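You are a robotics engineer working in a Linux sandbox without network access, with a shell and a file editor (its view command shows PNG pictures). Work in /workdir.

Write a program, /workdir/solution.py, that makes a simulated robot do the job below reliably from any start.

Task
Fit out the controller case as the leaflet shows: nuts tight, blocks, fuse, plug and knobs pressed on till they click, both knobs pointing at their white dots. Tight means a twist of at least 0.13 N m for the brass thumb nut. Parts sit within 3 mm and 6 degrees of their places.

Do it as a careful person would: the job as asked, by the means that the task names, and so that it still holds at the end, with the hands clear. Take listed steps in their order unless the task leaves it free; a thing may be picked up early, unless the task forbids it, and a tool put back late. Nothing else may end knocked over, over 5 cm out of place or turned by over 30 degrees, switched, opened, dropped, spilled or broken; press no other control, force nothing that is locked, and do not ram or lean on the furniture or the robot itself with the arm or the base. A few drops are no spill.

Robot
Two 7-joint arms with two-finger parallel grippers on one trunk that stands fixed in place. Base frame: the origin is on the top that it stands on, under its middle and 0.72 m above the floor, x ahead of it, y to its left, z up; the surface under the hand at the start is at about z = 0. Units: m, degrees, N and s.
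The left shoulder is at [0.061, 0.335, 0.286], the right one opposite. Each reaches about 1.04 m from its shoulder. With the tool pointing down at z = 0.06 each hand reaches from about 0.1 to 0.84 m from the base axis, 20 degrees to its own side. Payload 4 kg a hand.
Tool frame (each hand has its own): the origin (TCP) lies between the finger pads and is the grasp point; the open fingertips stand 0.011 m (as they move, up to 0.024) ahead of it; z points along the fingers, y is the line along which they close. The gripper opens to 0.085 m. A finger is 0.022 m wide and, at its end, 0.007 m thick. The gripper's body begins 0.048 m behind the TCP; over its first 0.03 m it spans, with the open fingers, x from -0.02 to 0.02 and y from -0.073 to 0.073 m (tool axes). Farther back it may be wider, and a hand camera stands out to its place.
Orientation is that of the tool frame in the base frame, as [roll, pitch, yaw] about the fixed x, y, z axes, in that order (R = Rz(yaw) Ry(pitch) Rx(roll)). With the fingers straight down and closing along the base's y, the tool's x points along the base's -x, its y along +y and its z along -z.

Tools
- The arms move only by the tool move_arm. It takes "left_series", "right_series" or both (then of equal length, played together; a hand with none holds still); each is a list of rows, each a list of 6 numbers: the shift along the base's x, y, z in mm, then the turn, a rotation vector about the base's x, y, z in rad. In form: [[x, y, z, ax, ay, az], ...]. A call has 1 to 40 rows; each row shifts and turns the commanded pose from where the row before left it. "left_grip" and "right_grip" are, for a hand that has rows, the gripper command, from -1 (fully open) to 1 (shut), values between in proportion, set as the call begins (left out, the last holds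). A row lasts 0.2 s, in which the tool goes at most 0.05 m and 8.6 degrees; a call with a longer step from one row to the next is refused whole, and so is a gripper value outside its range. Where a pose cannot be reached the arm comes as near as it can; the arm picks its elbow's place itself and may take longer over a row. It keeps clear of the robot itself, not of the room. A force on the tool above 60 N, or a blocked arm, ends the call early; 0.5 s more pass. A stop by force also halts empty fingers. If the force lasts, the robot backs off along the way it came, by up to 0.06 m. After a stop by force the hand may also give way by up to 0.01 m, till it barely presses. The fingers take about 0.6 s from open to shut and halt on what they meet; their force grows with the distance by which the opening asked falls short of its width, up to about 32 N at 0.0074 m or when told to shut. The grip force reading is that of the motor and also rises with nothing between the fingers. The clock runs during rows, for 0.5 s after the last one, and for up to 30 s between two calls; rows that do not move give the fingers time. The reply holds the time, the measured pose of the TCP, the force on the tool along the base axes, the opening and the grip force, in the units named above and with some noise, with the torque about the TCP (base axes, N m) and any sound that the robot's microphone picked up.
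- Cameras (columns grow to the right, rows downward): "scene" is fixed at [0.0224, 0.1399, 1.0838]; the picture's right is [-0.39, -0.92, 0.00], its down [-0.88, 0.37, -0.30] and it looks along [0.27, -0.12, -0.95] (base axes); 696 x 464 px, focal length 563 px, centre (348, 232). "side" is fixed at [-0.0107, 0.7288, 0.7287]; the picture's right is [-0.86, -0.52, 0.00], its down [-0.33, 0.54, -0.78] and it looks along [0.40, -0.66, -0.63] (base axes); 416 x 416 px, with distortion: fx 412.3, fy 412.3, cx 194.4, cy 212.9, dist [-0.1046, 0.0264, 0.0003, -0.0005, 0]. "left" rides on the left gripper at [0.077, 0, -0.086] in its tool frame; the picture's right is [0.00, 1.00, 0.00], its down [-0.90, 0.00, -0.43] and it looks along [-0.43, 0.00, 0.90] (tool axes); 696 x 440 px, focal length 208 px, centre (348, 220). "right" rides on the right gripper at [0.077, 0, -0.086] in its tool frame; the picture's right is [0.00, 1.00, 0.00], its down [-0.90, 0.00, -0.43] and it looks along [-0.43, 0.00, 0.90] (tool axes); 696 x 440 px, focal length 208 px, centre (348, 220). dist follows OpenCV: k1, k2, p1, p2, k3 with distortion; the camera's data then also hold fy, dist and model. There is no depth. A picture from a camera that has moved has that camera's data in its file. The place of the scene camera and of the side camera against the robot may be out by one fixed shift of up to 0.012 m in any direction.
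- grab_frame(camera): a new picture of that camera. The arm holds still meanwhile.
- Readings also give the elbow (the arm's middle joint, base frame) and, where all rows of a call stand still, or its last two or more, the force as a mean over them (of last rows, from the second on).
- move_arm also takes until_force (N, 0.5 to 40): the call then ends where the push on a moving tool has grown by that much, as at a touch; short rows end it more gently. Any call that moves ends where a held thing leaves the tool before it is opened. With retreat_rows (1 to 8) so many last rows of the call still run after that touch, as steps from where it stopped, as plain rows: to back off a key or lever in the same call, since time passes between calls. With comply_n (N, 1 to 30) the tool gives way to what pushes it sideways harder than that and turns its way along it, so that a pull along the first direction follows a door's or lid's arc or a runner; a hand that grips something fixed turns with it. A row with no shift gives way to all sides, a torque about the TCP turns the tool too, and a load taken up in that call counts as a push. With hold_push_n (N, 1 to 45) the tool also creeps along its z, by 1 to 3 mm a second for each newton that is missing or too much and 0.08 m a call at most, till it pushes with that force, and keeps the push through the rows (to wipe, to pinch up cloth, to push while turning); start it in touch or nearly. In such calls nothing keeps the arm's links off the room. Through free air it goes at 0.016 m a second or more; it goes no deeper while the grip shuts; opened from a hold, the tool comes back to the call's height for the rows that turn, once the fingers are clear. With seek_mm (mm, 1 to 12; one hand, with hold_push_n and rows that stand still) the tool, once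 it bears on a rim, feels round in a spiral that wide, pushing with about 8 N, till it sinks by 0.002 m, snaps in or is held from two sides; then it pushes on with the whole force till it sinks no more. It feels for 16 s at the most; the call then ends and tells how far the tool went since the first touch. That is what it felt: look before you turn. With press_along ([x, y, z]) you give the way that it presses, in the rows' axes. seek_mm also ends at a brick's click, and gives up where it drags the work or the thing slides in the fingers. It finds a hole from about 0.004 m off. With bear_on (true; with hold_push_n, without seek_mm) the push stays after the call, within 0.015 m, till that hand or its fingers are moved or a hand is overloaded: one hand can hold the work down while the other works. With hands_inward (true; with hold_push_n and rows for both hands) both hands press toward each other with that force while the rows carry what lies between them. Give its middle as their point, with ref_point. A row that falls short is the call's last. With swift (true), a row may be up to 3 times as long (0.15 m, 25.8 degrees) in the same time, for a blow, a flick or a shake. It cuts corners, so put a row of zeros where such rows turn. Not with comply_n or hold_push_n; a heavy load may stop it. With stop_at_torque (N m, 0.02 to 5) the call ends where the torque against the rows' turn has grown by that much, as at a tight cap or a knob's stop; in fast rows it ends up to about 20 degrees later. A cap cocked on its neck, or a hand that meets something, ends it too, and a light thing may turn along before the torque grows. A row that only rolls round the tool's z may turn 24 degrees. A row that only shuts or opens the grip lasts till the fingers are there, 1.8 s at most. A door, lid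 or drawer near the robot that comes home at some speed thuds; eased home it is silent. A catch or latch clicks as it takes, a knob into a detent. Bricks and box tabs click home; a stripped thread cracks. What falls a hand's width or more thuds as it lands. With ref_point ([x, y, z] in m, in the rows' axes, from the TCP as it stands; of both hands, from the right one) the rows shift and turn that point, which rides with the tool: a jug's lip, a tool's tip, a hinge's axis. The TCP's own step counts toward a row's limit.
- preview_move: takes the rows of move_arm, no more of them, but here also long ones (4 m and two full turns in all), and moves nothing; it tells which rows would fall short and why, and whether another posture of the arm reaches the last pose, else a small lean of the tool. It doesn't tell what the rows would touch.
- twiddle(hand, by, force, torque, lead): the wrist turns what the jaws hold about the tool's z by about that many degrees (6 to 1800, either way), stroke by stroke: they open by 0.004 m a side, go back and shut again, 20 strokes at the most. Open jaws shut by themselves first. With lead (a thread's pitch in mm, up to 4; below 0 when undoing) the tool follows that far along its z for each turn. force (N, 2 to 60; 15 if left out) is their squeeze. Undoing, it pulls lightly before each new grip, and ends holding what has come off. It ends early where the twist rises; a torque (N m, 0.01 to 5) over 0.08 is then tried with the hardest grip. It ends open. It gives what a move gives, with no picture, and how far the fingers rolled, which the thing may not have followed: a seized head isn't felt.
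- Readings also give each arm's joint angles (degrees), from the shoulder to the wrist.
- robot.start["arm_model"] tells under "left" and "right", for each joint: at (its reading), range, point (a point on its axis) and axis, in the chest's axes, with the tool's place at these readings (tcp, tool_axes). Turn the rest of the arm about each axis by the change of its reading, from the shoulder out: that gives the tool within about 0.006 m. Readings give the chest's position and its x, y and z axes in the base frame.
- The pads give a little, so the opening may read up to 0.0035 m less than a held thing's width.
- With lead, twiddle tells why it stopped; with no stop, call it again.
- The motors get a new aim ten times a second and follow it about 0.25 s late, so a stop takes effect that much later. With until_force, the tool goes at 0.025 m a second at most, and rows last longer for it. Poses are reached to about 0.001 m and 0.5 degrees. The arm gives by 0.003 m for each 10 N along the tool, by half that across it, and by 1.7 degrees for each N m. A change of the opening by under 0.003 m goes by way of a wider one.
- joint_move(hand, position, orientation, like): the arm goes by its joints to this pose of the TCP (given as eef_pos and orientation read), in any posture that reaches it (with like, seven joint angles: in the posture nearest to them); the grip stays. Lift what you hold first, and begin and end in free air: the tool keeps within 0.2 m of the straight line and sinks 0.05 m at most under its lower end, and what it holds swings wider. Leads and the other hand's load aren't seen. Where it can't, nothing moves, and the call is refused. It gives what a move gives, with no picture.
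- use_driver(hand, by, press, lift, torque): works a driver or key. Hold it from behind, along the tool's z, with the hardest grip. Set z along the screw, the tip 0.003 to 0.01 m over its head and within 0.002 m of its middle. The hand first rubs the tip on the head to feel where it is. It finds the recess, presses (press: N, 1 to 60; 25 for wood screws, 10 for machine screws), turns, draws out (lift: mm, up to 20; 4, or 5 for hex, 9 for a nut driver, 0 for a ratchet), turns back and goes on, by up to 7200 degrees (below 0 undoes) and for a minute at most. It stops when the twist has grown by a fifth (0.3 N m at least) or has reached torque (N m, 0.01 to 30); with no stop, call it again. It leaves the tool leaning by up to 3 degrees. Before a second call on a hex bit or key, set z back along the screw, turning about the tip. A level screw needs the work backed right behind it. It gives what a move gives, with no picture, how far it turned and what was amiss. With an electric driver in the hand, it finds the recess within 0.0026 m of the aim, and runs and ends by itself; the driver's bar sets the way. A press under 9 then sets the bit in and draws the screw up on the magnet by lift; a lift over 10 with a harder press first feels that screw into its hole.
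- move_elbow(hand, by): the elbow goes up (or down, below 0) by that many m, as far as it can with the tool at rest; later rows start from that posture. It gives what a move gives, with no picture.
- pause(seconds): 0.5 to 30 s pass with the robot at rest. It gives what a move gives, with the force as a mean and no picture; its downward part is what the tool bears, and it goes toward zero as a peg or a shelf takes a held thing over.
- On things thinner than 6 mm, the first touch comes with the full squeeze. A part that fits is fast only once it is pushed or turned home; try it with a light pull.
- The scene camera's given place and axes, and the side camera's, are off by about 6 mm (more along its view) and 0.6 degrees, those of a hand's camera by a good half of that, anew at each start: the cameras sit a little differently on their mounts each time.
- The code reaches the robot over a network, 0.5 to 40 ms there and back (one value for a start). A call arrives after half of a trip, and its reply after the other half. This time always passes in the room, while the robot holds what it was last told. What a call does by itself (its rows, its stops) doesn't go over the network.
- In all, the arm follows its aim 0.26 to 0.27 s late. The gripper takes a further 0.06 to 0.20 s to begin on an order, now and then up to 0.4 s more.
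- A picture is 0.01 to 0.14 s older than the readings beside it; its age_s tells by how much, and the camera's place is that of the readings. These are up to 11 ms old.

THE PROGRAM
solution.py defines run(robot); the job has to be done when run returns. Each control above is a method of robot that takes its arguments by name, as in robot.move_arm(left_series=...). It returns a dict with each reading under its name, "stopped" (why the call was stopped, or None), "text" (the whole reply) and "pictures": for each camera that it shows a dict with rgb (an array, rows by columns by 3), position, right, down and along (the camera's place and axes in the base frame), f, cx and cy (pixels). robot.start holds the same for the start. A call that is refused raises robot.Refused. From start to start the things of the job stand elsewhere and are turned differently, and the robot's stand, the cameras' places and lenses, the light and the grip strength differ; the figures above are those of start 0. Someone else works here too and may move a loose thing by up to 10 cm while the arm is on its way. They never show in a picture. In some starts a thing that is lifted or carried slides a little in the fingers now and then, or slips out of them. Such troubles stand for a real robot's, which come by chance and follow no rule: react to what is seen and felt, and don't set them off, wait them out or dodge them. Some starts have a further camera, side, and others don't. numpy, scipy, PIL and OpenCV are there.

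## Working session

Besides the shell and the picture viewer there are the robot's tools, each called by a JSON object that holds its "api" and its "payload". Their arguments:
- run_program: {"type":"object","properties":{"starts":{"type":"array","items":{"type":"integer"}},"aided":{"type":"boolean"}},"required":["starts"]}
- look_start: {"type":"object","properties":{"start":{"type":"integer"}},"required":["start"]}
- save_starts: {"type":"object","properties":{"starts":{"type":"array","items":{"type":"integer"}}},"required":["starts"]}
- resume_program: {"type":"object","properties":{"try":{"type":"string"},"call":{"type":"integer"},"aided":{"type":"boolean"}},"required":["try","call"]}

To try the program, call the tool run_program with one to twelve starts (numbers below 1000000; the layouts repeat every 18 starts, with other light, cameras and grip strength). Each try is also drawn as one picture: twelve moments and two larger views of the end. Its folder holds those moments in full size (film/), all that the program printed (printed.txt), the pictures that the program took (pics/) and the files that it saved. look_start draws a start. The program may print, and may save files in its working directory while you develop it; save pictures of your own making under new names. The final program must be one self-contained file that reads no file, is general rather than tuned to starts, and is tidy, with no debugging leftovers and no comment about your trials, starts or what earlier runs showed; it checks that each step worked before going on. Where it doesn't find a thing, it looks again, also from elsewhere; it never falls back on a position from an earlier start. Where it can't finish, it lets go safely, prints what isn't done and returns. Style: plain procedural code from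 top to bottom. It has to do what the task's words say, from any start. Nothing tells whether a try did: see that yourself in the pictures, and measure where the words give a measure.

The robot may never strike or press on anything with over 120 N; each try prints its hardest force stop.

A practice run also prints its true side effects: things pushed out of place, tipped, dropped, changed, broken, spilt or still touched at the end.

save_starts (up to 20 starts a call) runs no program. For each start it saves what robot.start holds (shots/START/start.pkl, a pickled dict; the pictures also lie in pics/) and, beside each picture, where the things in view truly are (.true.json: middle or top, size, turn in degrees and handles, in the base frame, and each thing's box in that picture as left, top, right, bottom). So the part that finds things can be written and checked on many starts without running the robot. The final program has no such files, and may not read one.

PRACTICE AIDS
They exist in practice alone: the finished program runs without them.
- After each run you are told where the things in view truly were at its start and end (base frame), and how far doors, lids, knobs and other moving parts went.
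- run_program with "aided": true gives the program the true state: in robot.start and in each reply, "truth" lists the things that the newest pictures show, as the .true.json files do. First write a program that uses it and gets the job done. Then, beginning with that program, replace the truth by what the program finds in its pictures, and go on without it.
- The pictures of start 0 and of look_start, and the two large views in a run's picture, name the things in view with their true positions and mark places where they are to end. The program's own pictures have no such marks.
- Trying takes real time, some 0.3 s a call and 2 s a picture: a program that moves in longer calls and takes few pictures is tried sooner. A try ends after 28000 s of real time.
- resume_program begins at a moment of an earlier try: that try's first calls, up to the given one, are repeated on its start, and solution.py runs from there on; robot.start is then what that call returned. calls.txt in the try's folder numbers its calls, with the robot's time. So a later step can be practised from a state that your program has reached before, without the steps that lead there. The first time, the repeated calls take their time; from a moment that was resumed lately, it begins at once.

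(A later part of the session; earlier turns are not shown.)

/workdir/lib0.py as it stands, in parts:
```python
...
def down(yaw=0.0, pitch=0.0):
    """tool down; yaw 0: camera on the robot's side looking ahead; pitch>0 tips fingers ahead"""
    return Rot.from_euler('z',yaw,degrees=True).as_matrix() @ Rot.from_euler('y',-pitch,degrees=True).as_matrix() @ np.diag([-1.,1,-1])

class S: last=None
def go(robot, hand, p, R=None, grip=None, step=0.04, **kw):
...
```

View /workdir/tmp/a.png

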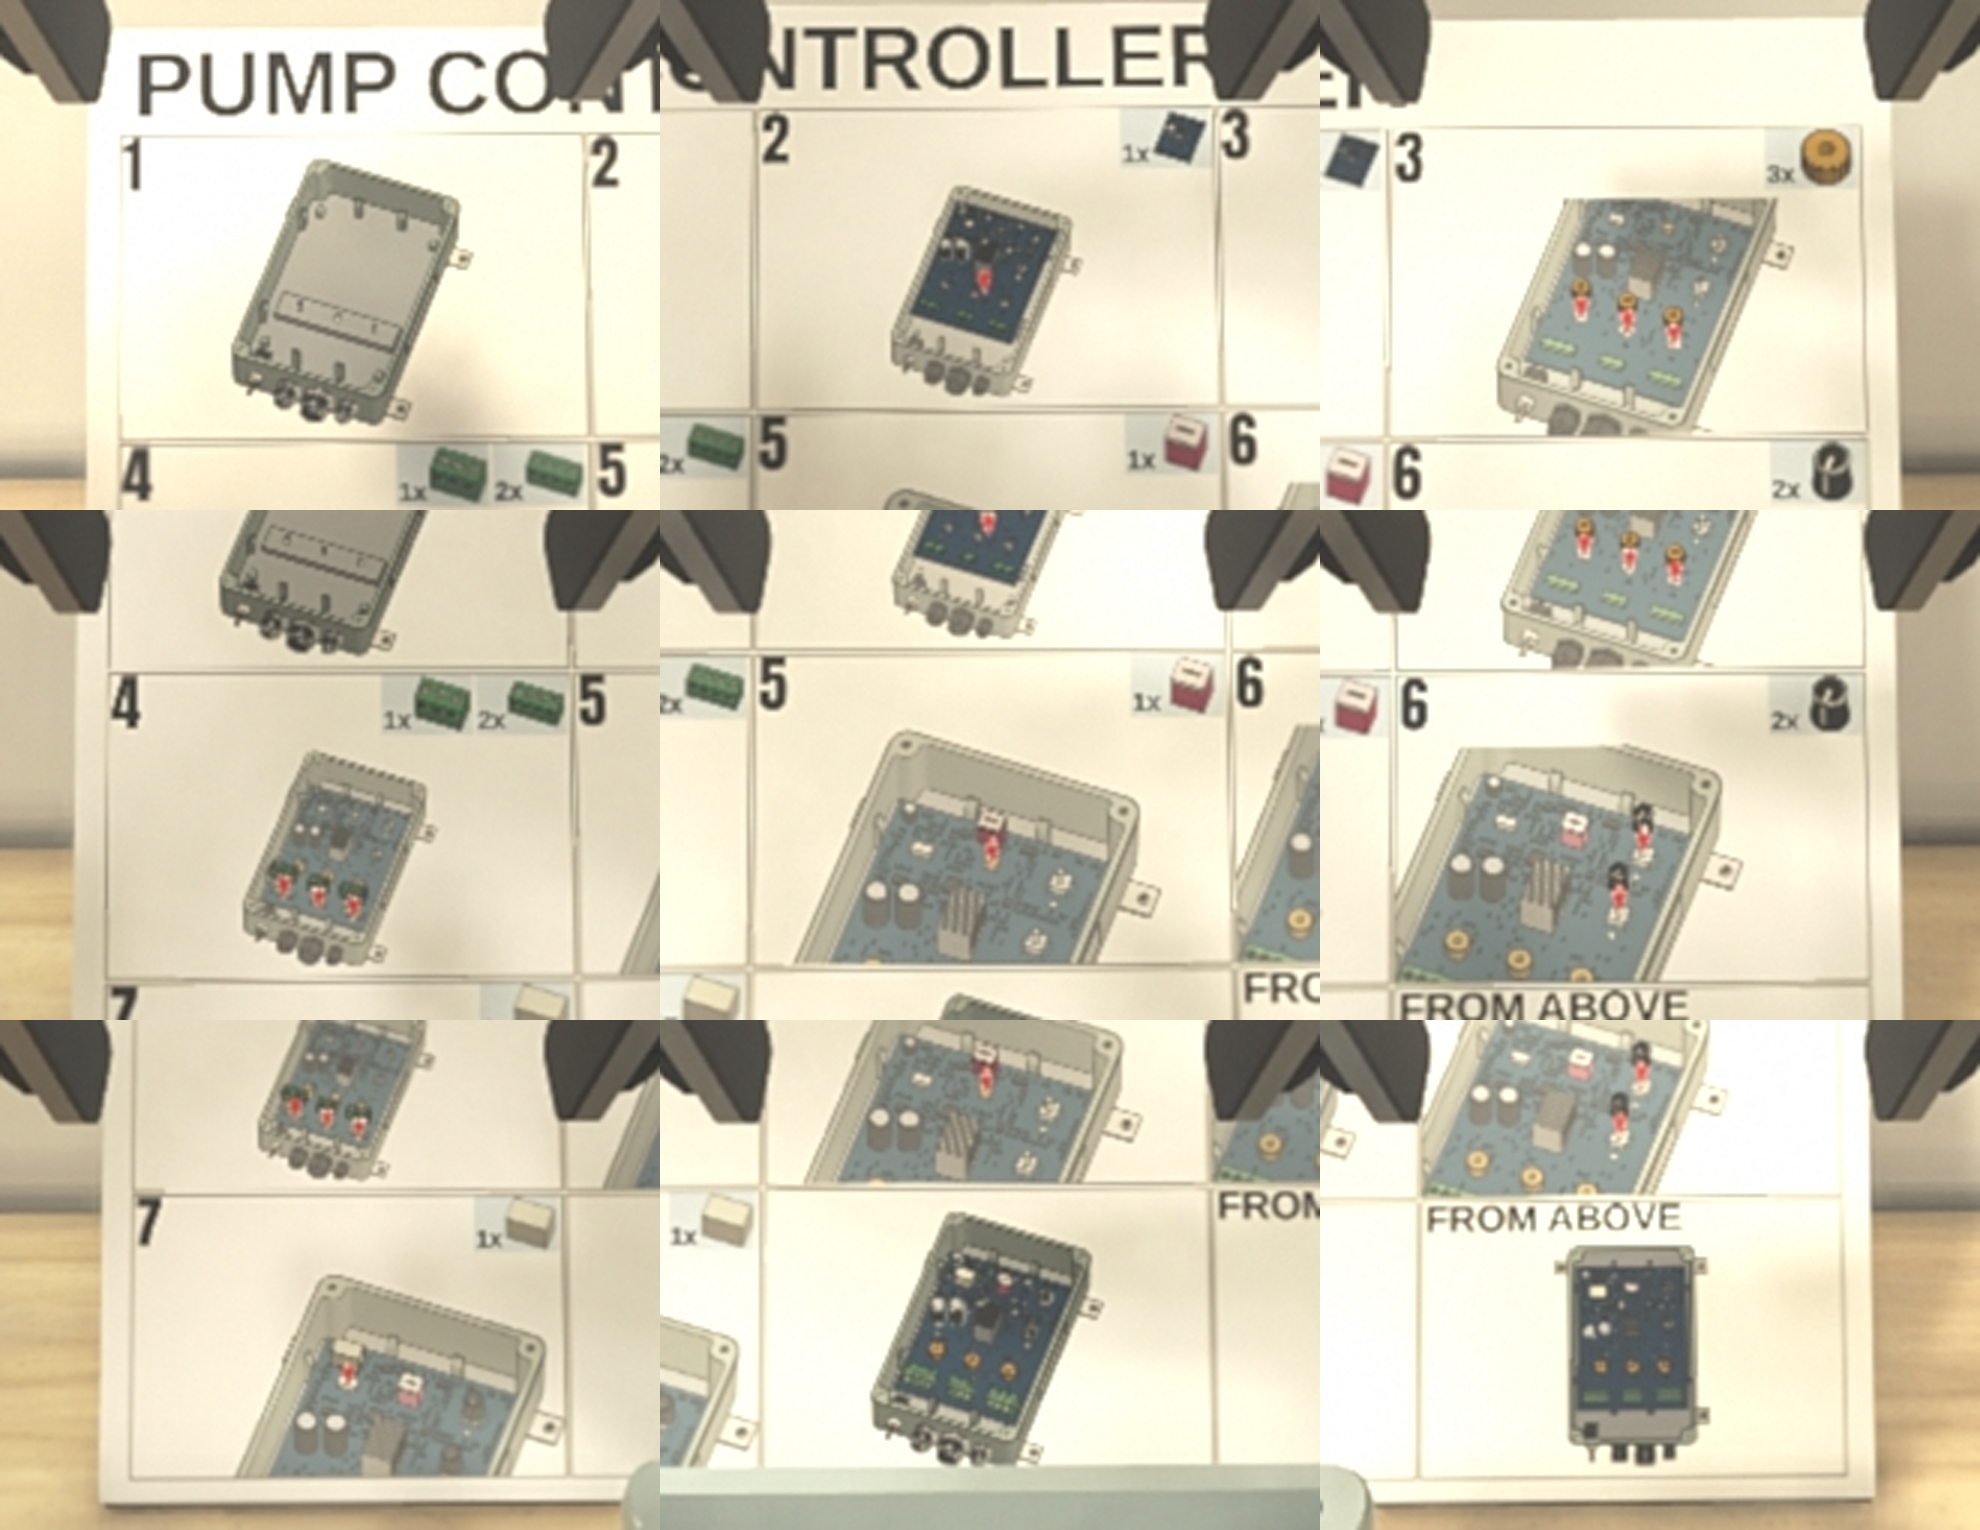

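```bash
cd /workdir; cat > solution.py <<'EOF'
import sys; sys.path.insert(0,'/workdir')
from lib0 import *
def still(robot,hand,n=1):
    S.last=robot.move_arm(**{hand+'_series':[[0]*6]*n})
    print('  still',S.last[hand+'_eef_pos'],S.last[hand+'_orientation'],S.last['time_s'])
def run(robot):
    S.last=robot.start
    go(robot,'right',[0.38,0.0,0.2],down(0)); still(robot,'right'); still(robot,'right')
    robot.grab_frame(camera='right')
    go(robot,'right',[0.46,0.0,0.09],down(0)); still(robot,'right'); still(robot,'right')
    robot.grab_frame(camera='right')
    go(robot,'right',[0.38,0.0,0.09],down(0)); still(robot,'right')
    robot.grab_frame(camera='right')
    go(robot,'right',[0.45,-0.3,0.12],down(0)); still(robot,'right')
    robot.grab_frame(camera='right')
    for x,y in ((0.43,-0.30),(0.49,-0.25),(0.49,-0.35),(0.54,-0.30)):
        go(robot,'right',[x,y,0.055],down(0)); still(robot,'right')
        robot.grab_frame(camera='right')
    go(robot,'right',[0.35,-0.25,0.15],down(0))
    for i in range(4):
        S.last=robot.move_arm(right_series=[[0.3,0,0,0,0,0]]); print(S.last['right_eef_pos'])
    for i in range(3):
        S.last=robot.move_arm(right_series=[[0,0,0,0,0,0]]); print(S.last['right_eef_pos'])
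    go(robot,'left',[0.40,0.25,0.12],down(0)); still(robot,'left')
    robot.grab_frame(camera='left')
    for x,y in ((0.44,0.19),(0.28,0.2),(0.45,0.32)):
        go(robot,'left',[x,y,0.05],down(0)); still(robot,'left')
        robot.grab_frame(camera='left')
    go(robot,'left',[0.40,0.25,0.12],down(0))
EOF
```

```text
(no output)
```

{"api": "run_program", "payload": {"starts": [0]}}

```text
start 0: the program ran to its end; ended at 39 s after 47 calls; force stops 0; side effects: none; picture: runs/003_start0/film.png
truly, at the start (base frame, m): circuit board middle [0.431, -0.301, 0.018], turned -85.0 degrees; brass thumb nut middle [0.282, 0.323, 0.008], turned -88.0 degrees; brass thumb nut middle [0.379, 0.336, 0.008], turned 110.0 degrees; brass thumb nut middle [0.326, 0.183, 0.008], turned 108.0 degrees; four-way terminal block middle [0.216, 0.226, 0.011], turned -41.0 degrees; three-way terminal block middle [0.381, 0.137, 0.011], turned -152.0 degrees; four-way terminal block middle [0.265, 0.173, 0.011], turned -29.0 degrees; pointer knob middle [0.431, 0.143, 0.01], turned -65.0 degrees; pointer knob middle [0.433, 0.318, 0.01], turned -153.0 degrees; cube fuse middle [0.064, -0.058, 0.011], turned 6.0 degrees; switch plug middle [0.393, 0.213, 0.009], turned 40.0 degrees; folded orange t-shirt middle [0.399, 0.548, 0.029], turned -89.0 degrees; folded orange t-shirt middle [0.406, 0.551, 0.009], turned -91.0 degrees; orange switch lead middle [0.335, 0.132, 0.03]; controller leaflet middle [0.679, 0.01, 0.133], turned -90.0 degrees
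truly, at the end (base frame, m): circuit board middle [0.431, -0.301, 0.018], turned -85.0 degrees; brass thumb nut middle [0.282, 0.323, 0.008], turned -88.0 degrees; brass thumb nut middle [0.379, 0.336, 0.008], turned 110.0 degrees; brass thumb nut middle [0.326, 0.183, 0.008], turned 108.0 degrees; four-way terminal block middle [0.216, 0.226, 0.011], turned -41.0 degrees; three-way terminal block middle [0.381, 0.137, 0.011], turned -152.0 degrees; four-way terminal block middle [0.265, 0.173, 0.011], turned -29.0 degrees; pointer knob middle [0.431, 0.143, 0.01], turned -65.0 degrees; pointer knob middle [0.433, 0.318, 0.01], turned -153.0 degrees; cube fuse middle [0.064, -0.058, 0.011], turned 6.0 degrees; switch plug middle [0.393, 0.213, 0.009], turned 40.0 degrees; orange switch lead middle [0.335, 0.132, 0.03]; folded orange t-shirt middle [0.399, 0.548, 0.029], turned -89.0 degrees; folded orange t-shirt middle [0.406, 0.551, 0.009], turned -91.0 degrees; controller leaflet middle [0.679, 0.01, 0.133], turned -90.0 degrees
4625, -0.0001, 0.0891] [180.0, 0.0, 180.0] 6.1
go right [0.38 0.   0.09] err mm [-2.1 -0.9  4.3] deg [-0.  -0.2 -0. ] None t 7.3 pics [] q [46.7, 34.8, 1.2, 101.7, -0.8, 43.4, 134.9]
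  still [0.3784, -0.0007, 0.094] [-180.0, 0.0, -180.0] 8.0
go right [ 0.45 -0.3   0.12] err mm [-2.8  1.3 -3.7] deg [0.1 0.  0.1] None t 10.2 pics [] q [-8.6, 27.3, -17.5, 113.0, 11.9, 41.3, 164.0]
  still [0.447, -0.2983, 0.1161] [-180.0, 0.0, -180.0] 11.0
go right [ 0.43  -0.3    0.055] err mm [1.4 1.1 3. ] deg [-0. -0.  0.] None t 12.0 pics [] q [-7.8, 33.4, -17.0, 119.0, 18.6, 30.1, 157.3]
  still [0.431, -0.299, 0.0579] [-180.0, 0.0, -180.0] 12.8
go right [ 0.49  -0.25   0.055] err mm [ 1.1 -3.6 -1.1] deg [-0. -0.  0.] None t 14.6 pics [] q [-1.9, 39.1, -17.4, 106.7, 18.2, 36.9, 153.5]
  still [0.4914, -0.2525, 0.0539] [-180.0, 0.0, -180.0] 16.1
go right [ 0.49  -0.35   0.055] err mm [-1.   1.2  0.4] deg [0.2 0.  0. ] None t 17.3 pics [] q [-19.3, 39.5, -24.3, 108.2, 25.1, 37.6, 159.7]
  still [0.489, -0.3489, 0.0552] [-180.0, 0.0, 180.0] 18.1
go right [ 0.54  -0.3    0.055] err mm [-0.6 -1.1  0.7] deg [-0.1  0.2  0. ] None t 19.1 pics [] q [-12.0, 44.0, -24.3, 97.6, 24.4, 44.0, 155.8]
  still [0.5404, -0.3017, 0.056] [-180.0, 0.0, 180.0] 19.9
go right [ 0.35 -0.25  0.15] err mm [ 0.9 -2.9  0. ] deg [-0.  -0.1 -0. ] None t 21.8 pics [] q [-13.4, 16.1, -33.8, 125.1, 13.4, 42.2, 150.6]
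[0.3509, -0.2515, 0.1496]
[0.3512, -0.2503, 0.1484]
[0.3512, -0.2504, 0.1485]
[0.3518, -0.2495, 0.1487]
[0.3517, -0.2496, 0.1486]
[0.3517, -0.2496, 0.1487]
[0.3517, -0.2496, 0.1486]
go left [0.4  0.25 0.12] err mm [ 3.7 -1.  -0.8] deg [ 0.1 -0.  -0. ] None t 29.5 pics [] q [35.4, 23.5, 29.2, 120.4, -17.5, 40.2, -174.7]
  still [0.4036, 0.2491, 0.1192] [180.0, 0.0, 180.0] 30.3
go left [0.44 0.19 0.05] err mm [ 0.4  1.6 -0.3] deg [ 0.1  0.1 -0.1] None t 31.6 pics [] q [45.7, 39.6, 37.6, 114.7, -38.4, 38.7, -163.2]
  still [0.4404, 0.1916, 0.0498] [180.0, 0.0, 180.0] 32.4
go left [0.28 0.2  0.05] err mm [-4.5  1.4  0.8] deg [-0.1 -0.2 -0. ] None t 34.0 pics [] q [57.6, 28.0, 35.8, 142.8, -50.3, 20.9, -156.8]
  still [0.2759, 0.2021, 0.0503] [180.0, 0.0, 180.0] 34.8
go left [0.45 0.32 0.05] err mm [-2.1 -0.9  0.1] deg [-0.1  0.1  0. ] None t 36.6 pics [] q [29.4, 39.1, 40.4, 117.8, -41.4, 38.2, -141.2]
  still [0.4473, 0.3186, 0.0504] [180.0, 0.0, 180.0] 37.4
go left [0.4  0.25 0.12] err mm [ 3.3 -0.9  0.5] deg [ 0.  -0.2 -0. ] None t 38.6 pics [] q [50.5, 27.9, 50.9, 121.1, -31.1, 44.6, -160.0]
```

```bash
cd /workdir; head -12 runs/003_start0/printed.txt; ls runs/003_start0/pics/*.png; python3 -c "
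import cv2,glob,numpy as np
fs=sorted(glob.glob('runs/003_start0/pics/*_right.png'))[1:]
t=[]
for f in fs:
    im=cv2.imread(f)[::-1,::-1]
    t.append(im)
cv2.imwrite('tmp/a.png',np.vstack([np.hstack([cv2.resize(x[60:440,128:568],None,fx=2,fy=2,interpolation=cv2.INTER_CUBIC) for x in t[i*2:i*2+2]]) for i in range(2)]))
cv2.imwrite('tmp/b.png',np.vstack([np.hstack([cv2.resize(x[100:440,128:568],None,fx=2.2,fy=2.2,interpolation=cv2.INTER_CUBIC) for x in t[4+i*2:4+i*2+2]]) for i in range(2)]))
"
```

```text
go right [0.38 0.   0.2 ] err mm [ 0.   0.4 -0.9] deg [ 0. -0. -0.] None t 1.6 pics [] q [46.0, 26.3, 0.4, 93.1, -0.2, 60.6, 134.4]
  still [0.3799, 0.0005, 0.1994] [180.0, 0.0, 180.0] 2.4
  still [0.3799, 0.0005, 0.1994] [180.0, 0.0, 180.0] 3.1
go right [0.46 0.   0.09] err mm [ 3.   0.2 -1.4] deg [ 0.   0.1 -0. ] None t 4.5 pics [] q [39.6, 41.8, 0.7, 88.1, -0.7, 50.3, 141.4]
  still [0.4625, -0.0001, 0.089] [180.0, 0.0, 180.0] 5.3
  still [0.4625, -0.0001, 0.0891] [180.0, 0.0, 180.0] 6.1
go right [0.38 0.   0.09] err mm [-2.1 -0.9  4.3] deg [-0.  -0.2 -0. ] None t 7.3 pics [] q [46.7, 34.8, 1.2, 101.7, -0.8, 43.4, 134.9]
  still [0.3784, -0.0007, 0.094] [-180.0, 0.0, -180.0] 8.0
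go right [ 0.45 -0.3   0.12] err mm [-2.8  1.3 -3.7] deg [0.1 0.  0.1] None t 10.2 pics [] q [-8.6, 27.3, -17.5, 113.0, 11.9, 41.3, 164.0]
  still [0.447, -0.2983, 0.1161] [-180.0, 0.0, -180.0] 11.0
go right [ 0.43  -0.3    0.055] err mm [1.4 1.1 3. ] deg [-0. -0.  0.] None t 12.0 pics [] q [-7.8, 33.4, -17.0, 119.0, 18.6, 30.1, 157.3]
  still [0.431, -0.299, 0.0579] [-180.0, 0.0, -180.0] 12.8
runs/003_start0/pics/000_left.png
runs/003_start0/pics/000_right.png
runs/003_start0/pics/000_scene.png
runs/003_start0/pics/000_side.png
runs/003_start0/pics/004_right.png
runs/003_start0/pics/009_right.png
runs/003_start0/pics/012_right.png
runs/003_start0/pics/016_right.png
runs/003_start0/pics/019_right.png
runs/003_start0/pics/023_right.png
runs/003_start0/pics/026_right.png
runs/003_start0/pics/029_right.png
runs/003_start0/pics/042_left.png
runs/003_start0/pics/046_left.png
runs/003_start0/pics/049_left.png
runs/003_start0/pics/052_left.png
```

View /workdir/tmp/a.png

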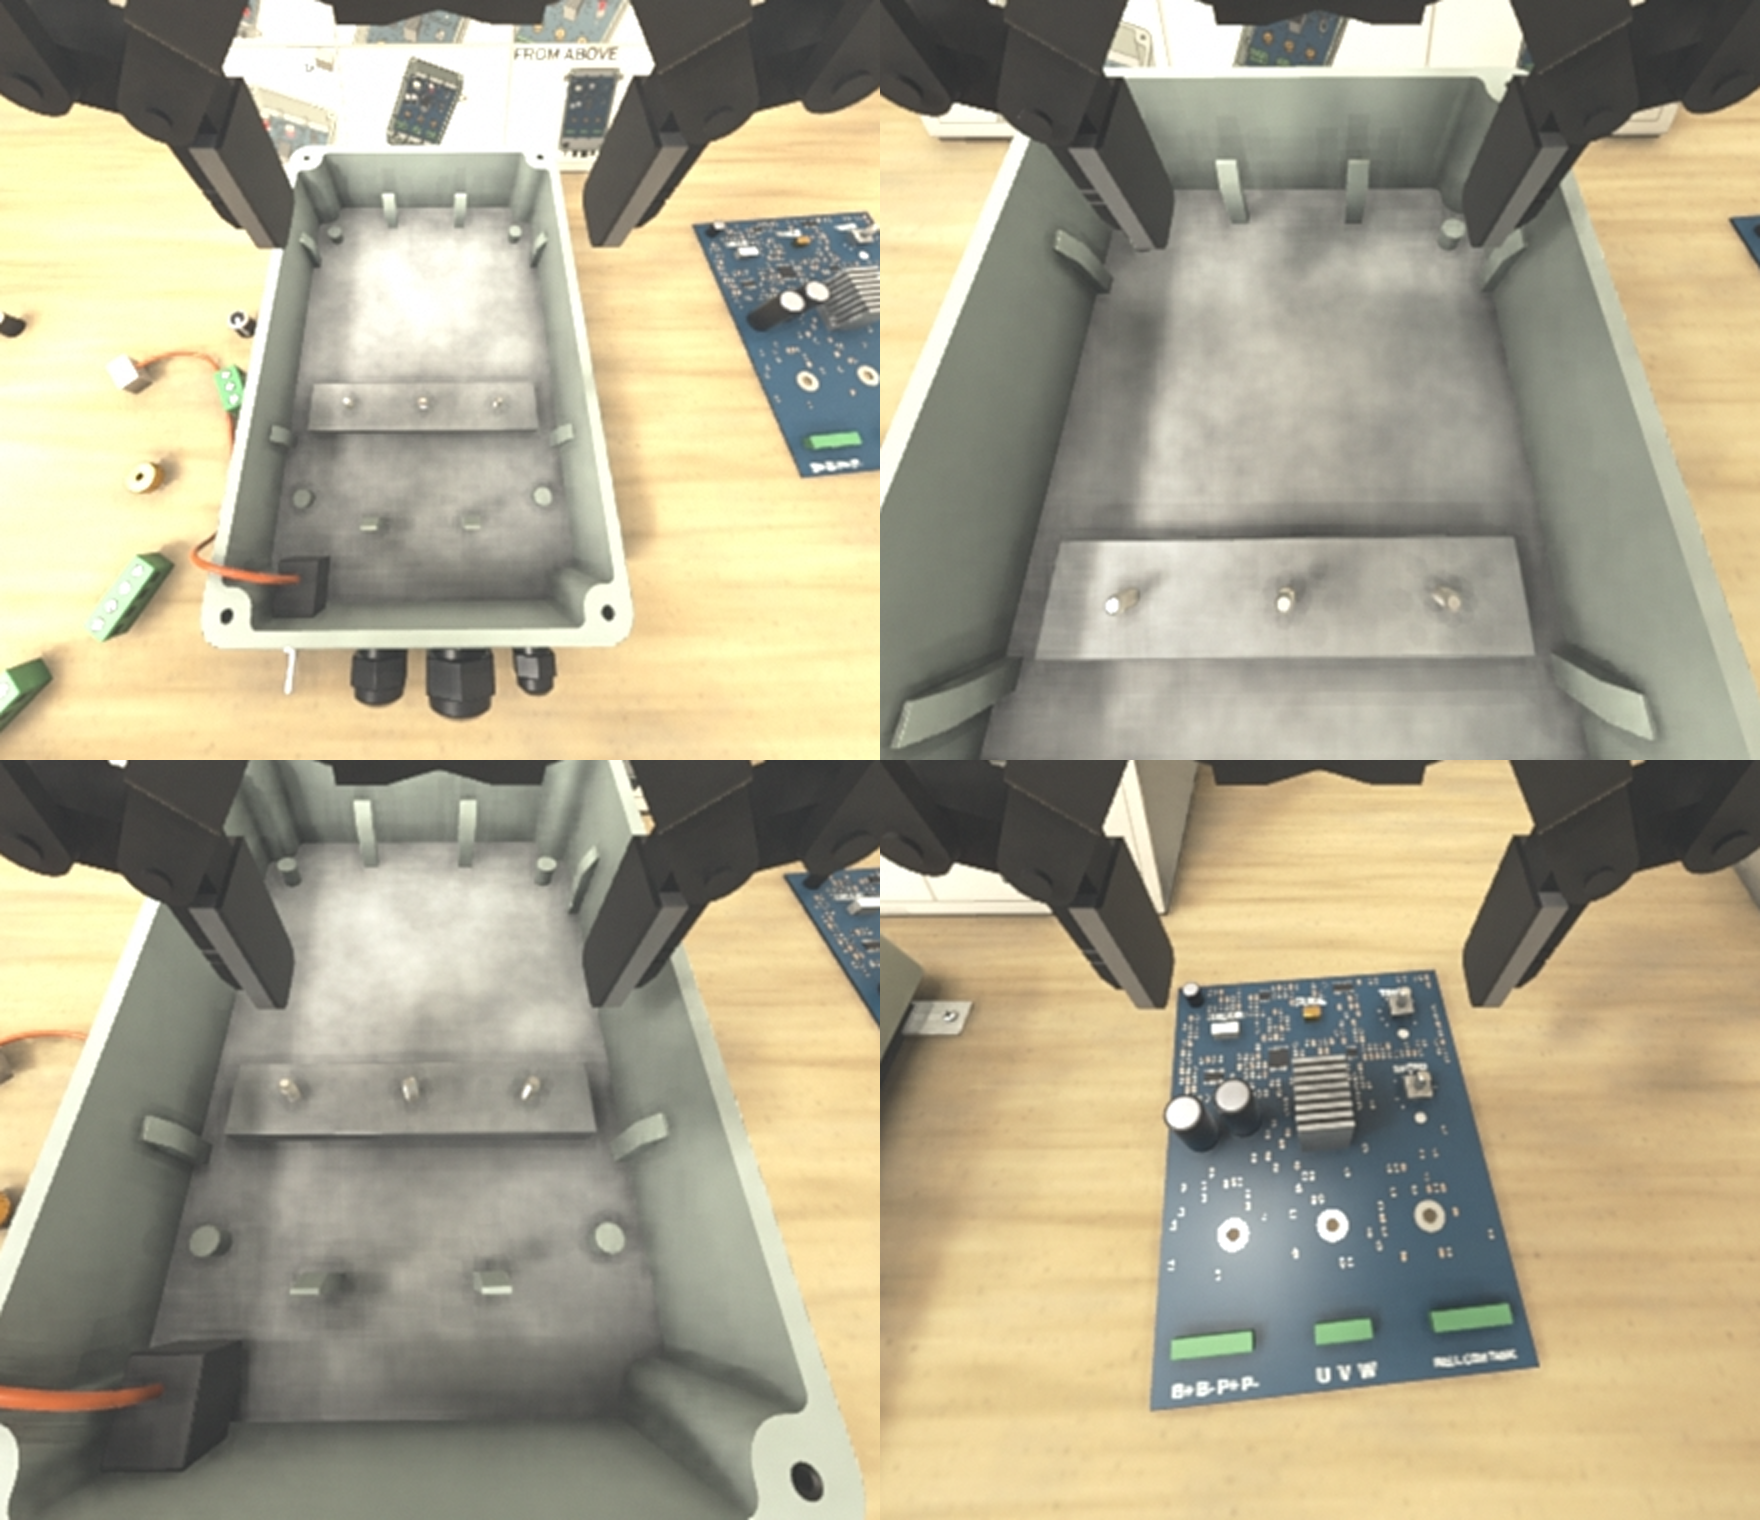

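View /workdir/tmp/b.png

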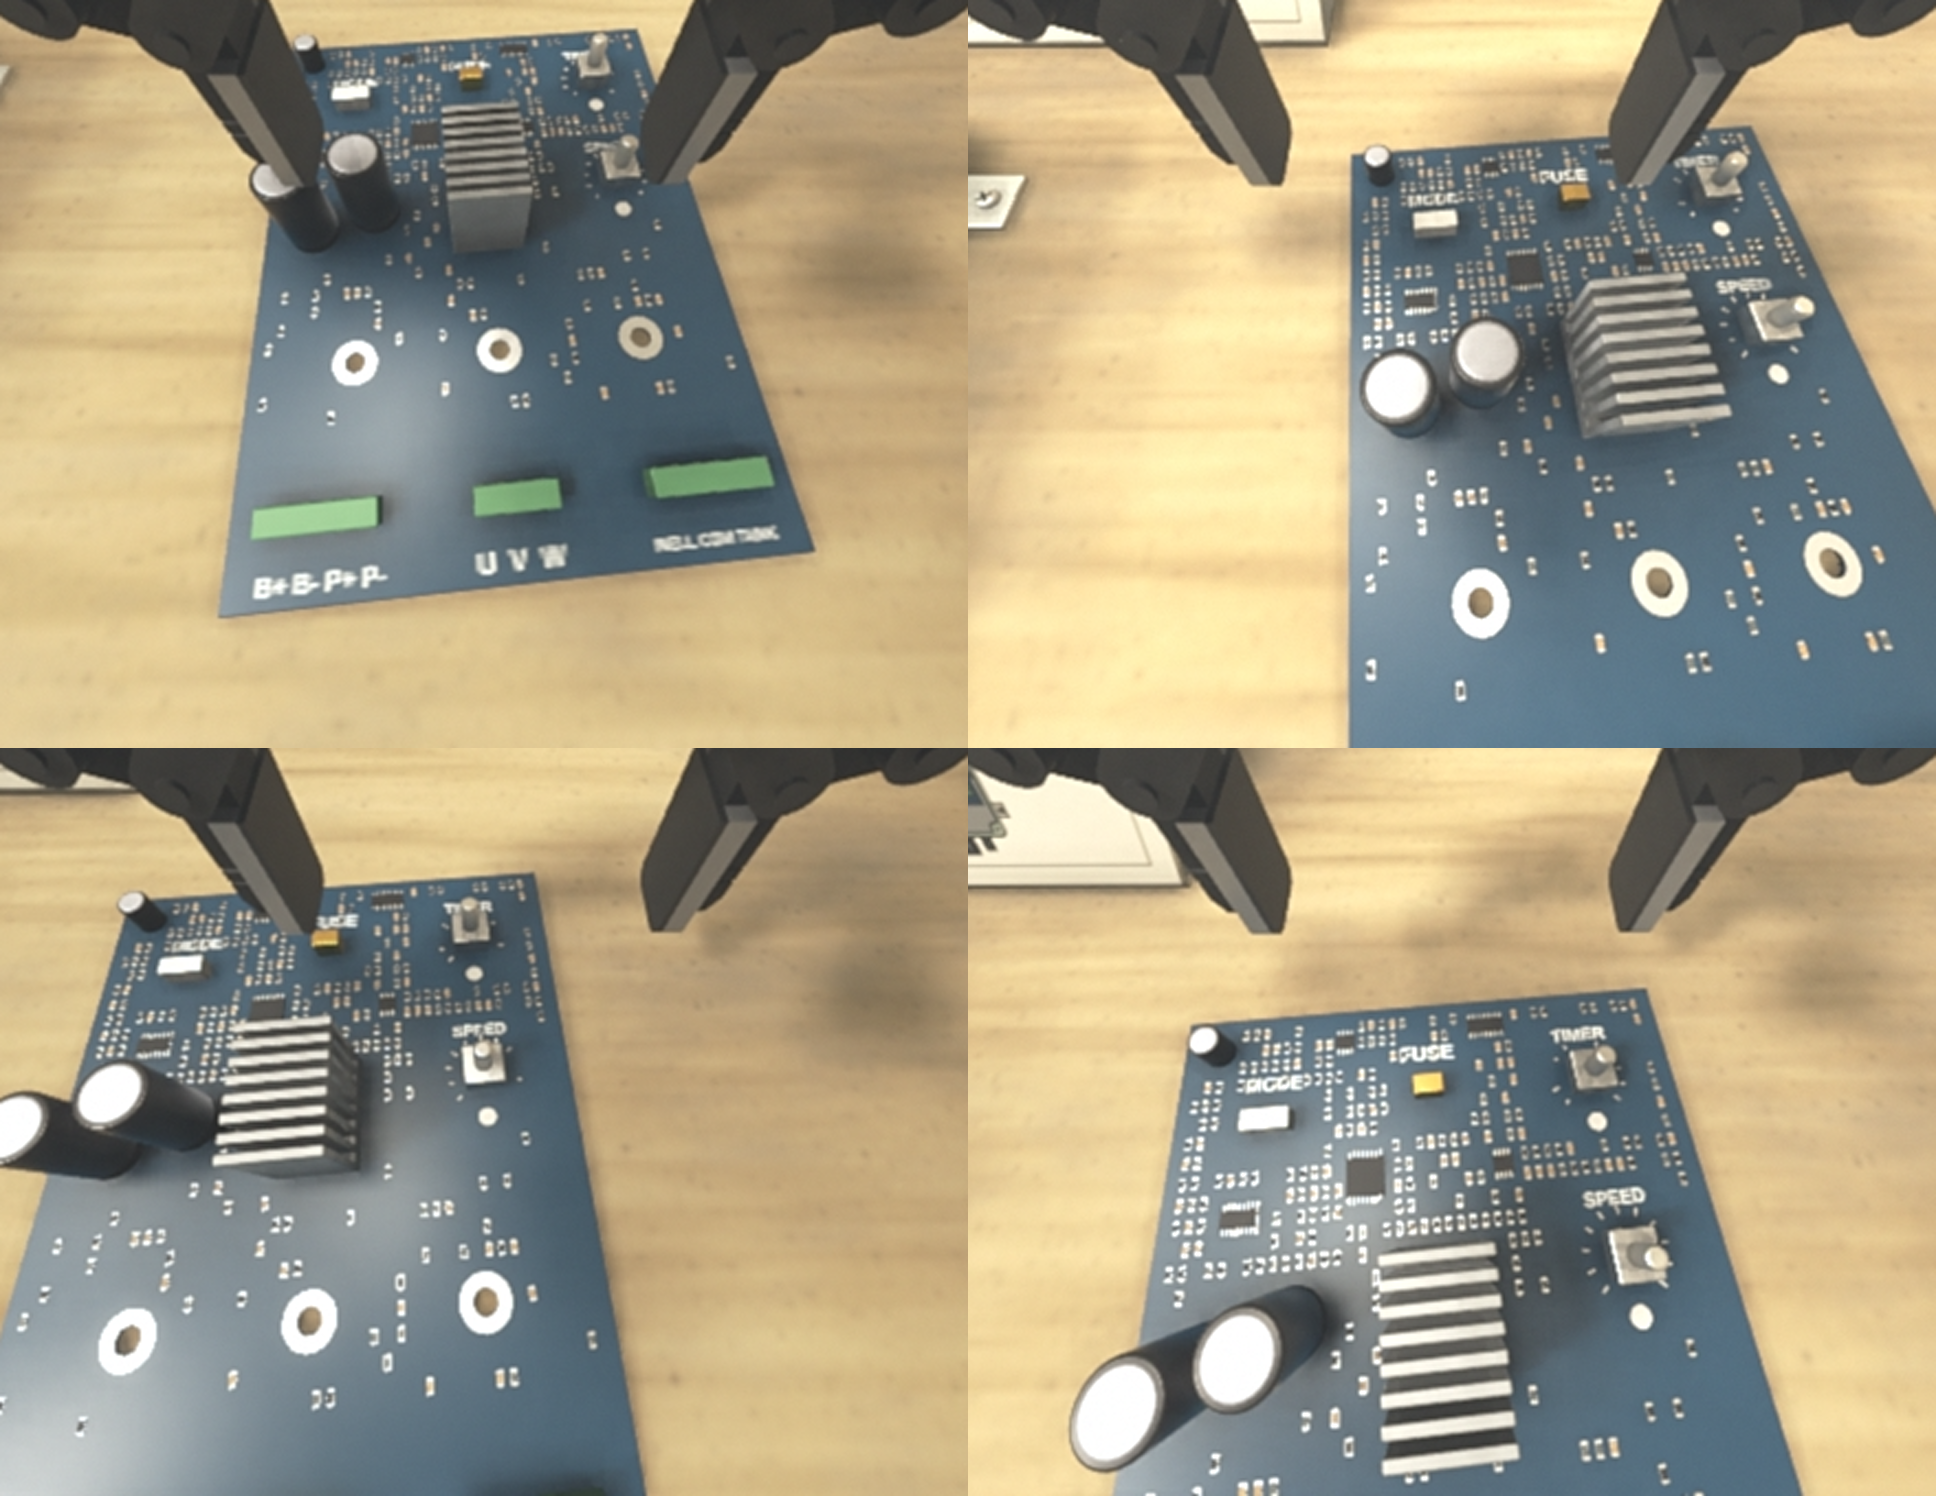

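```bash
cd /workdir; python3 -c "
import cv2,glob,numpy as np
fs=sorted(glob.glob('runs/003_start0/pics/*_left.png'))[1:]
t=[]
for f in fs:
    im=cv2.imread(f)[::-1,::-1]
    t.append(im)
cv2.imwrite('tmp/a.png',np.vstack([np.hstack([cv2.resize(x[130:440,168:528],None,fx=2.6,fy=2.6,interpolation=cv2.INTER_CUBIC) for x in t[i*2:i*2+2]]) for i in range(2)]))
"
```

```text
(no output)
```

View /workdir/tmp/a.png

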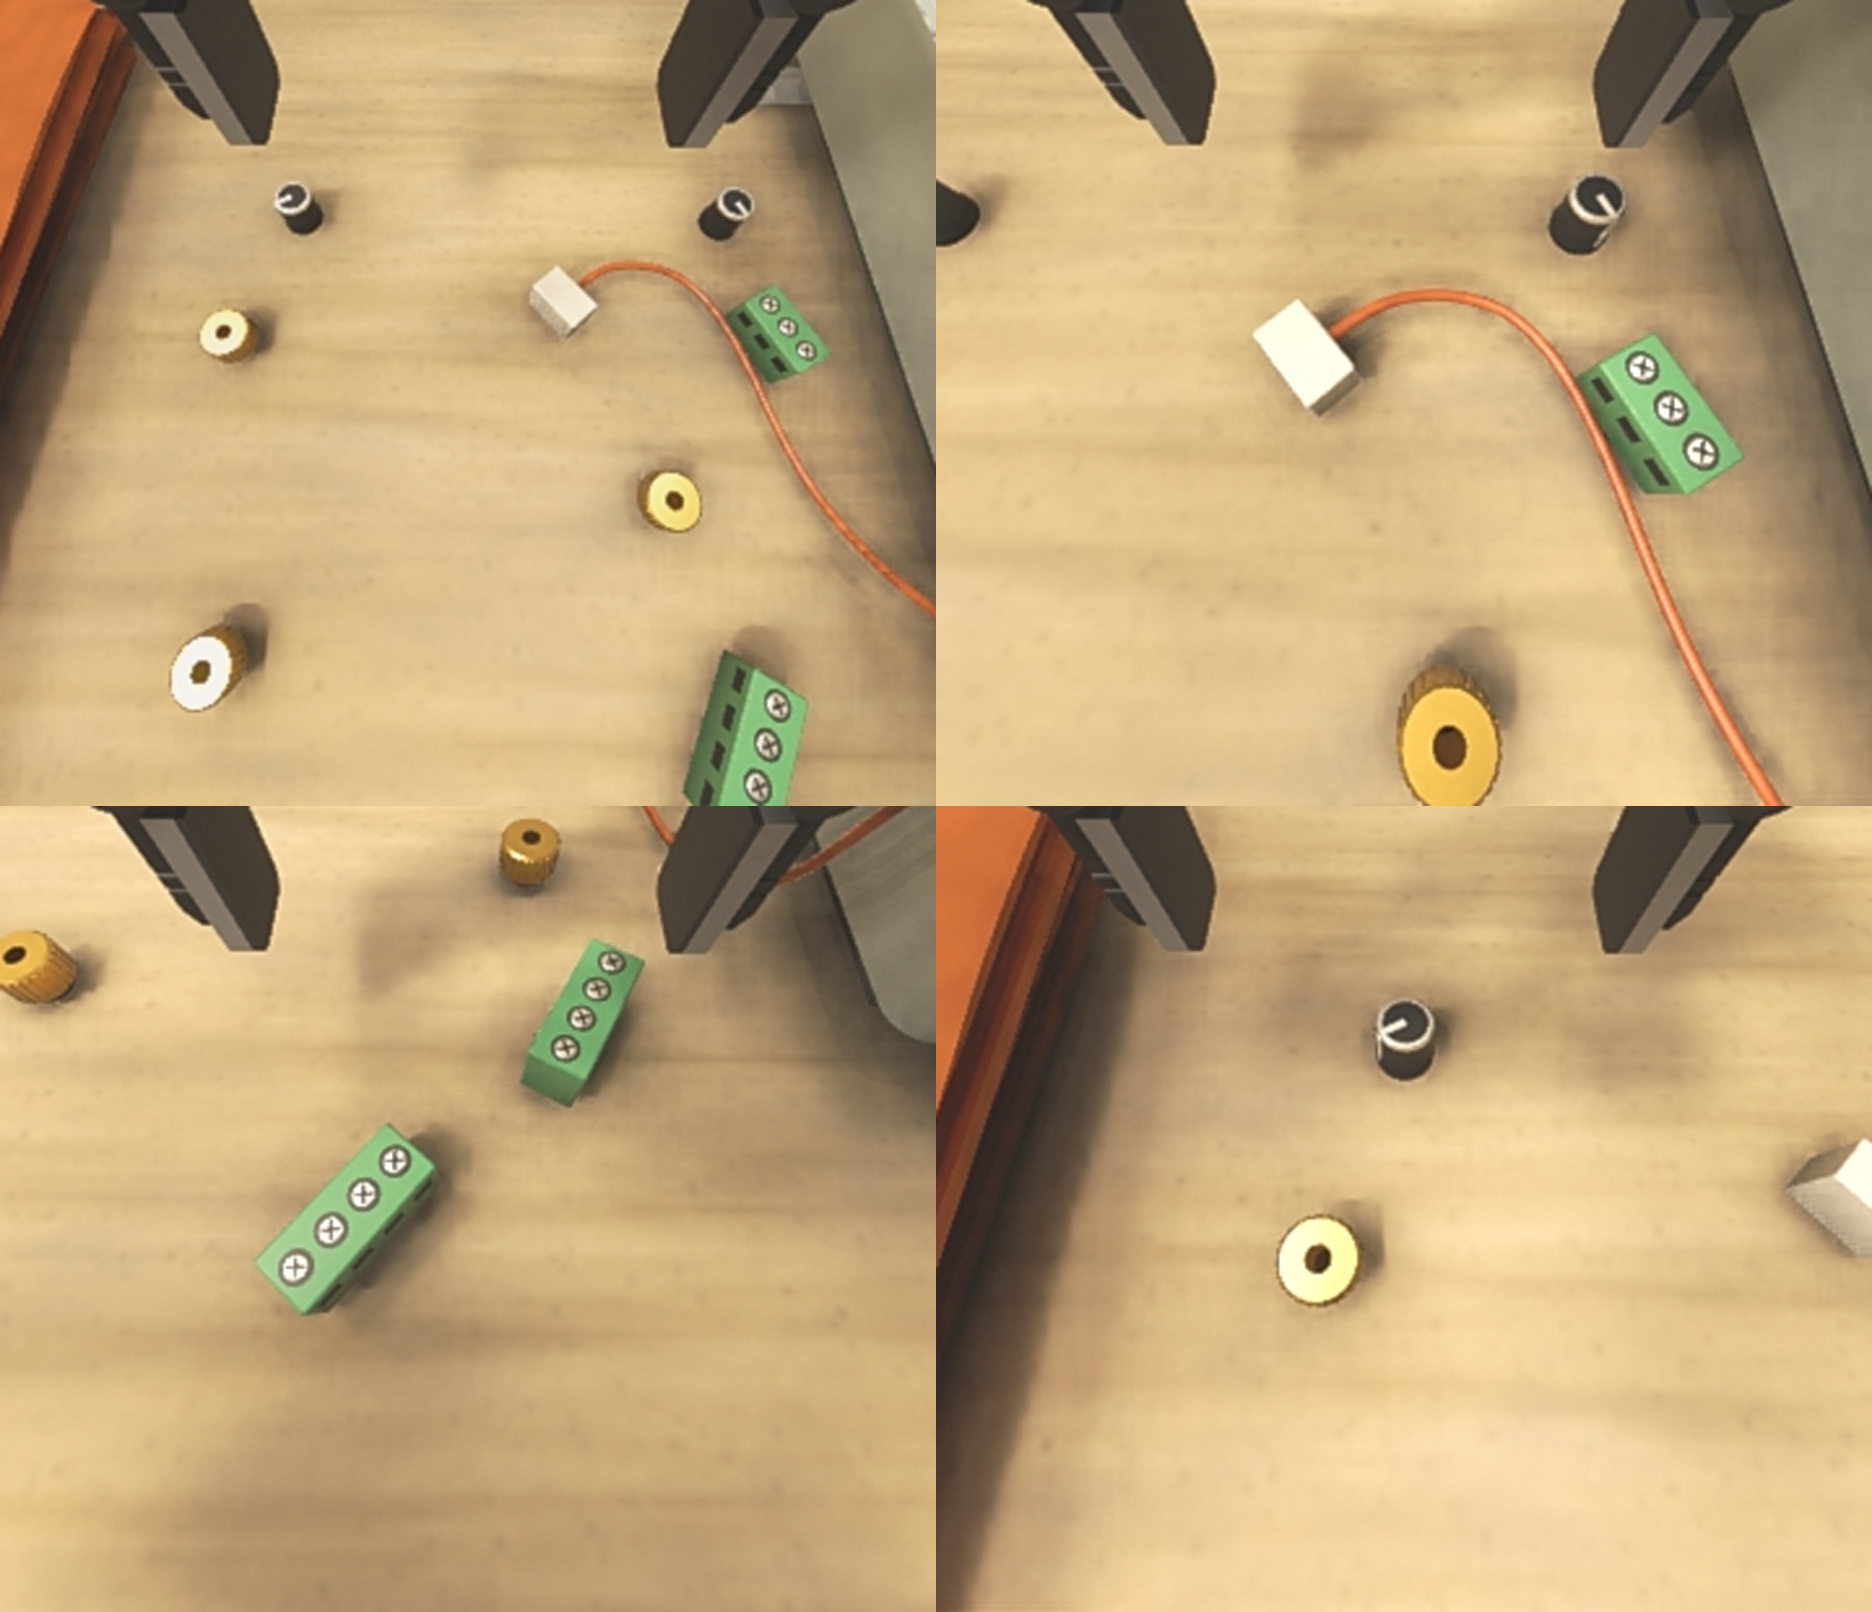

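```bash
cd /workdir; cat > lib0.py <<'EOF'
import numpy as np, pickle
from scipy.spatial.transform import Rotation as Rot
np.set_printoptions(suppress=True,linewidth=200)
def pose(r, hand):
    return np.array(r[hand+'_eef_pos'],float), Rot.from_euler('xyz', r[hand+'_orientation'], degrees=True).as_matrix()

def down(yaw=0.0, pitch=0.0, roll=0.0):
    """tool down; yaw 0: camera on the robot's side looking ahead; pitch>0 tips fingers ahead"""
    return Rot.from_euler('z',yaw,degrees=True).as_matrix() @ Rot.from_euler('y',-pitch,degrees=True).as_matrix() @ Rot.from_euler('x',roll,degrees=True).as_matrix() @ np.diag([-1.,1,-1])

class S:
    last=None; cmd={}; shots=[]

def init(robot):
    S.last=robot.start
    for h in ('left','right'): S.cmd[h]=pose(S.last,h)

def go(robot, hand, p, R=None, grip=None, step=0.04, quiet=False, pad=0, **kw):
    p0,R0=S.cmd[hand]
    if R is None: R=R0
    p=np.array(p,float)
    d=p-p0
    rv=Rot.from_matrix(R@R0.T).as_rotvec()
    n=int(max(1,np.ceil(np.linalg.norm(d)/step),np.ceil(np.degrees(np.linalg.norm(rv))/8)))
    rows=[list(d/n*1000)+list(rv/n)]*n+[[0]*6]*pad
    a={hand+'_series':rows}
    if grip is not None: a[hand+'_grip']=grip
    S.last=robot.move_arm(**a,**kw)
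    p1,R1=pose(S.last,hand)
    S.cmd[hand]=(p,R) if not S.last['stopped'] else (p1,R1)
    if not quiet: print('go',hand,np.round(p,4),'err',np.round((p1-p)*1000,1),np.round(np.degrees(Rot.from_matrix(R1@R.T).as_rotvec()),1),S.last['stopped'],'t',S.last['time_s'],'F',S.last[hand+'_ft_force'],'gap',S.last[hand+'_finger_gap'],'q7',S.last[hand+'_joint angles'][6])
    return S.last

def cam_to(robot,hand,target,R,dist,**kw):
    along=R@np.array([-0.43,0,0.903])
    c=np.array(target)-along*dist
    return go(robot,hand,c-R@np.array([0.077,0,-0.086]),R,**kw)

def shot(robot,cam,tag=''):
    r=robot.grab_frame(camera=cam)
    S.shots.append(dict(tag=tag,cam=cam,pic=r['pictures'][cam],read={k:v for k,v in S.last.items() if k not in('pictures','text')}))
    return r['pictures'][cam]

def save():
    pickle.dump(S.shots,open('shots.pkl','wb'))
EOF
cat > solution.py <<'EOF'
import sys; sys.path.insert(0,'/workdir')
from lib0 import *
def run(robot):
    init(robot)
    h='right'
    c=np.array([0.431,-0.301,0.0])
    for yaw in (0,-45,-90,-135,-180):
        for dist,pitch,off in ((0.2,0,0),(0.17,-20,0.04),(0.19,12,-0.04)):
            cam_to(robot,h,c+[off,0,0],down(yaw,pitch),dist,pad=2); shot(robot,h,'board')
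    go(robot,h,[0.43,-0.3,0.15],down(-90))
    for yaw in (-90,0):
      for x in (0.30,0.40,0.47):
        cam_to(robot,h,[x,0,0.02],down(yaw,-10),0.22,pad=2); shot(robot,h,'case')
    go(robot,h,[0.43,-0.2,0.15],down(-90))
    go(robot,h,[0.35,-0.2,0.2],down(-90))
    for d in ([0.001,0,0],[0.001,0,0],[-0.001,0,0],[-0.001,0,0],[0,0.001,0],[0,0.001,0],[0,-0.001,0],[0,-0.0003,0],[0,0,-0.001],[0,0,-0.005],[0,0,0.005],[0,0,0],[0.01,0,0],[0,0,0],[0,0,0]):
        go(robot,h,S.cmd[h][0]+d)
    save()
EOF
```

```text
(no output)
```

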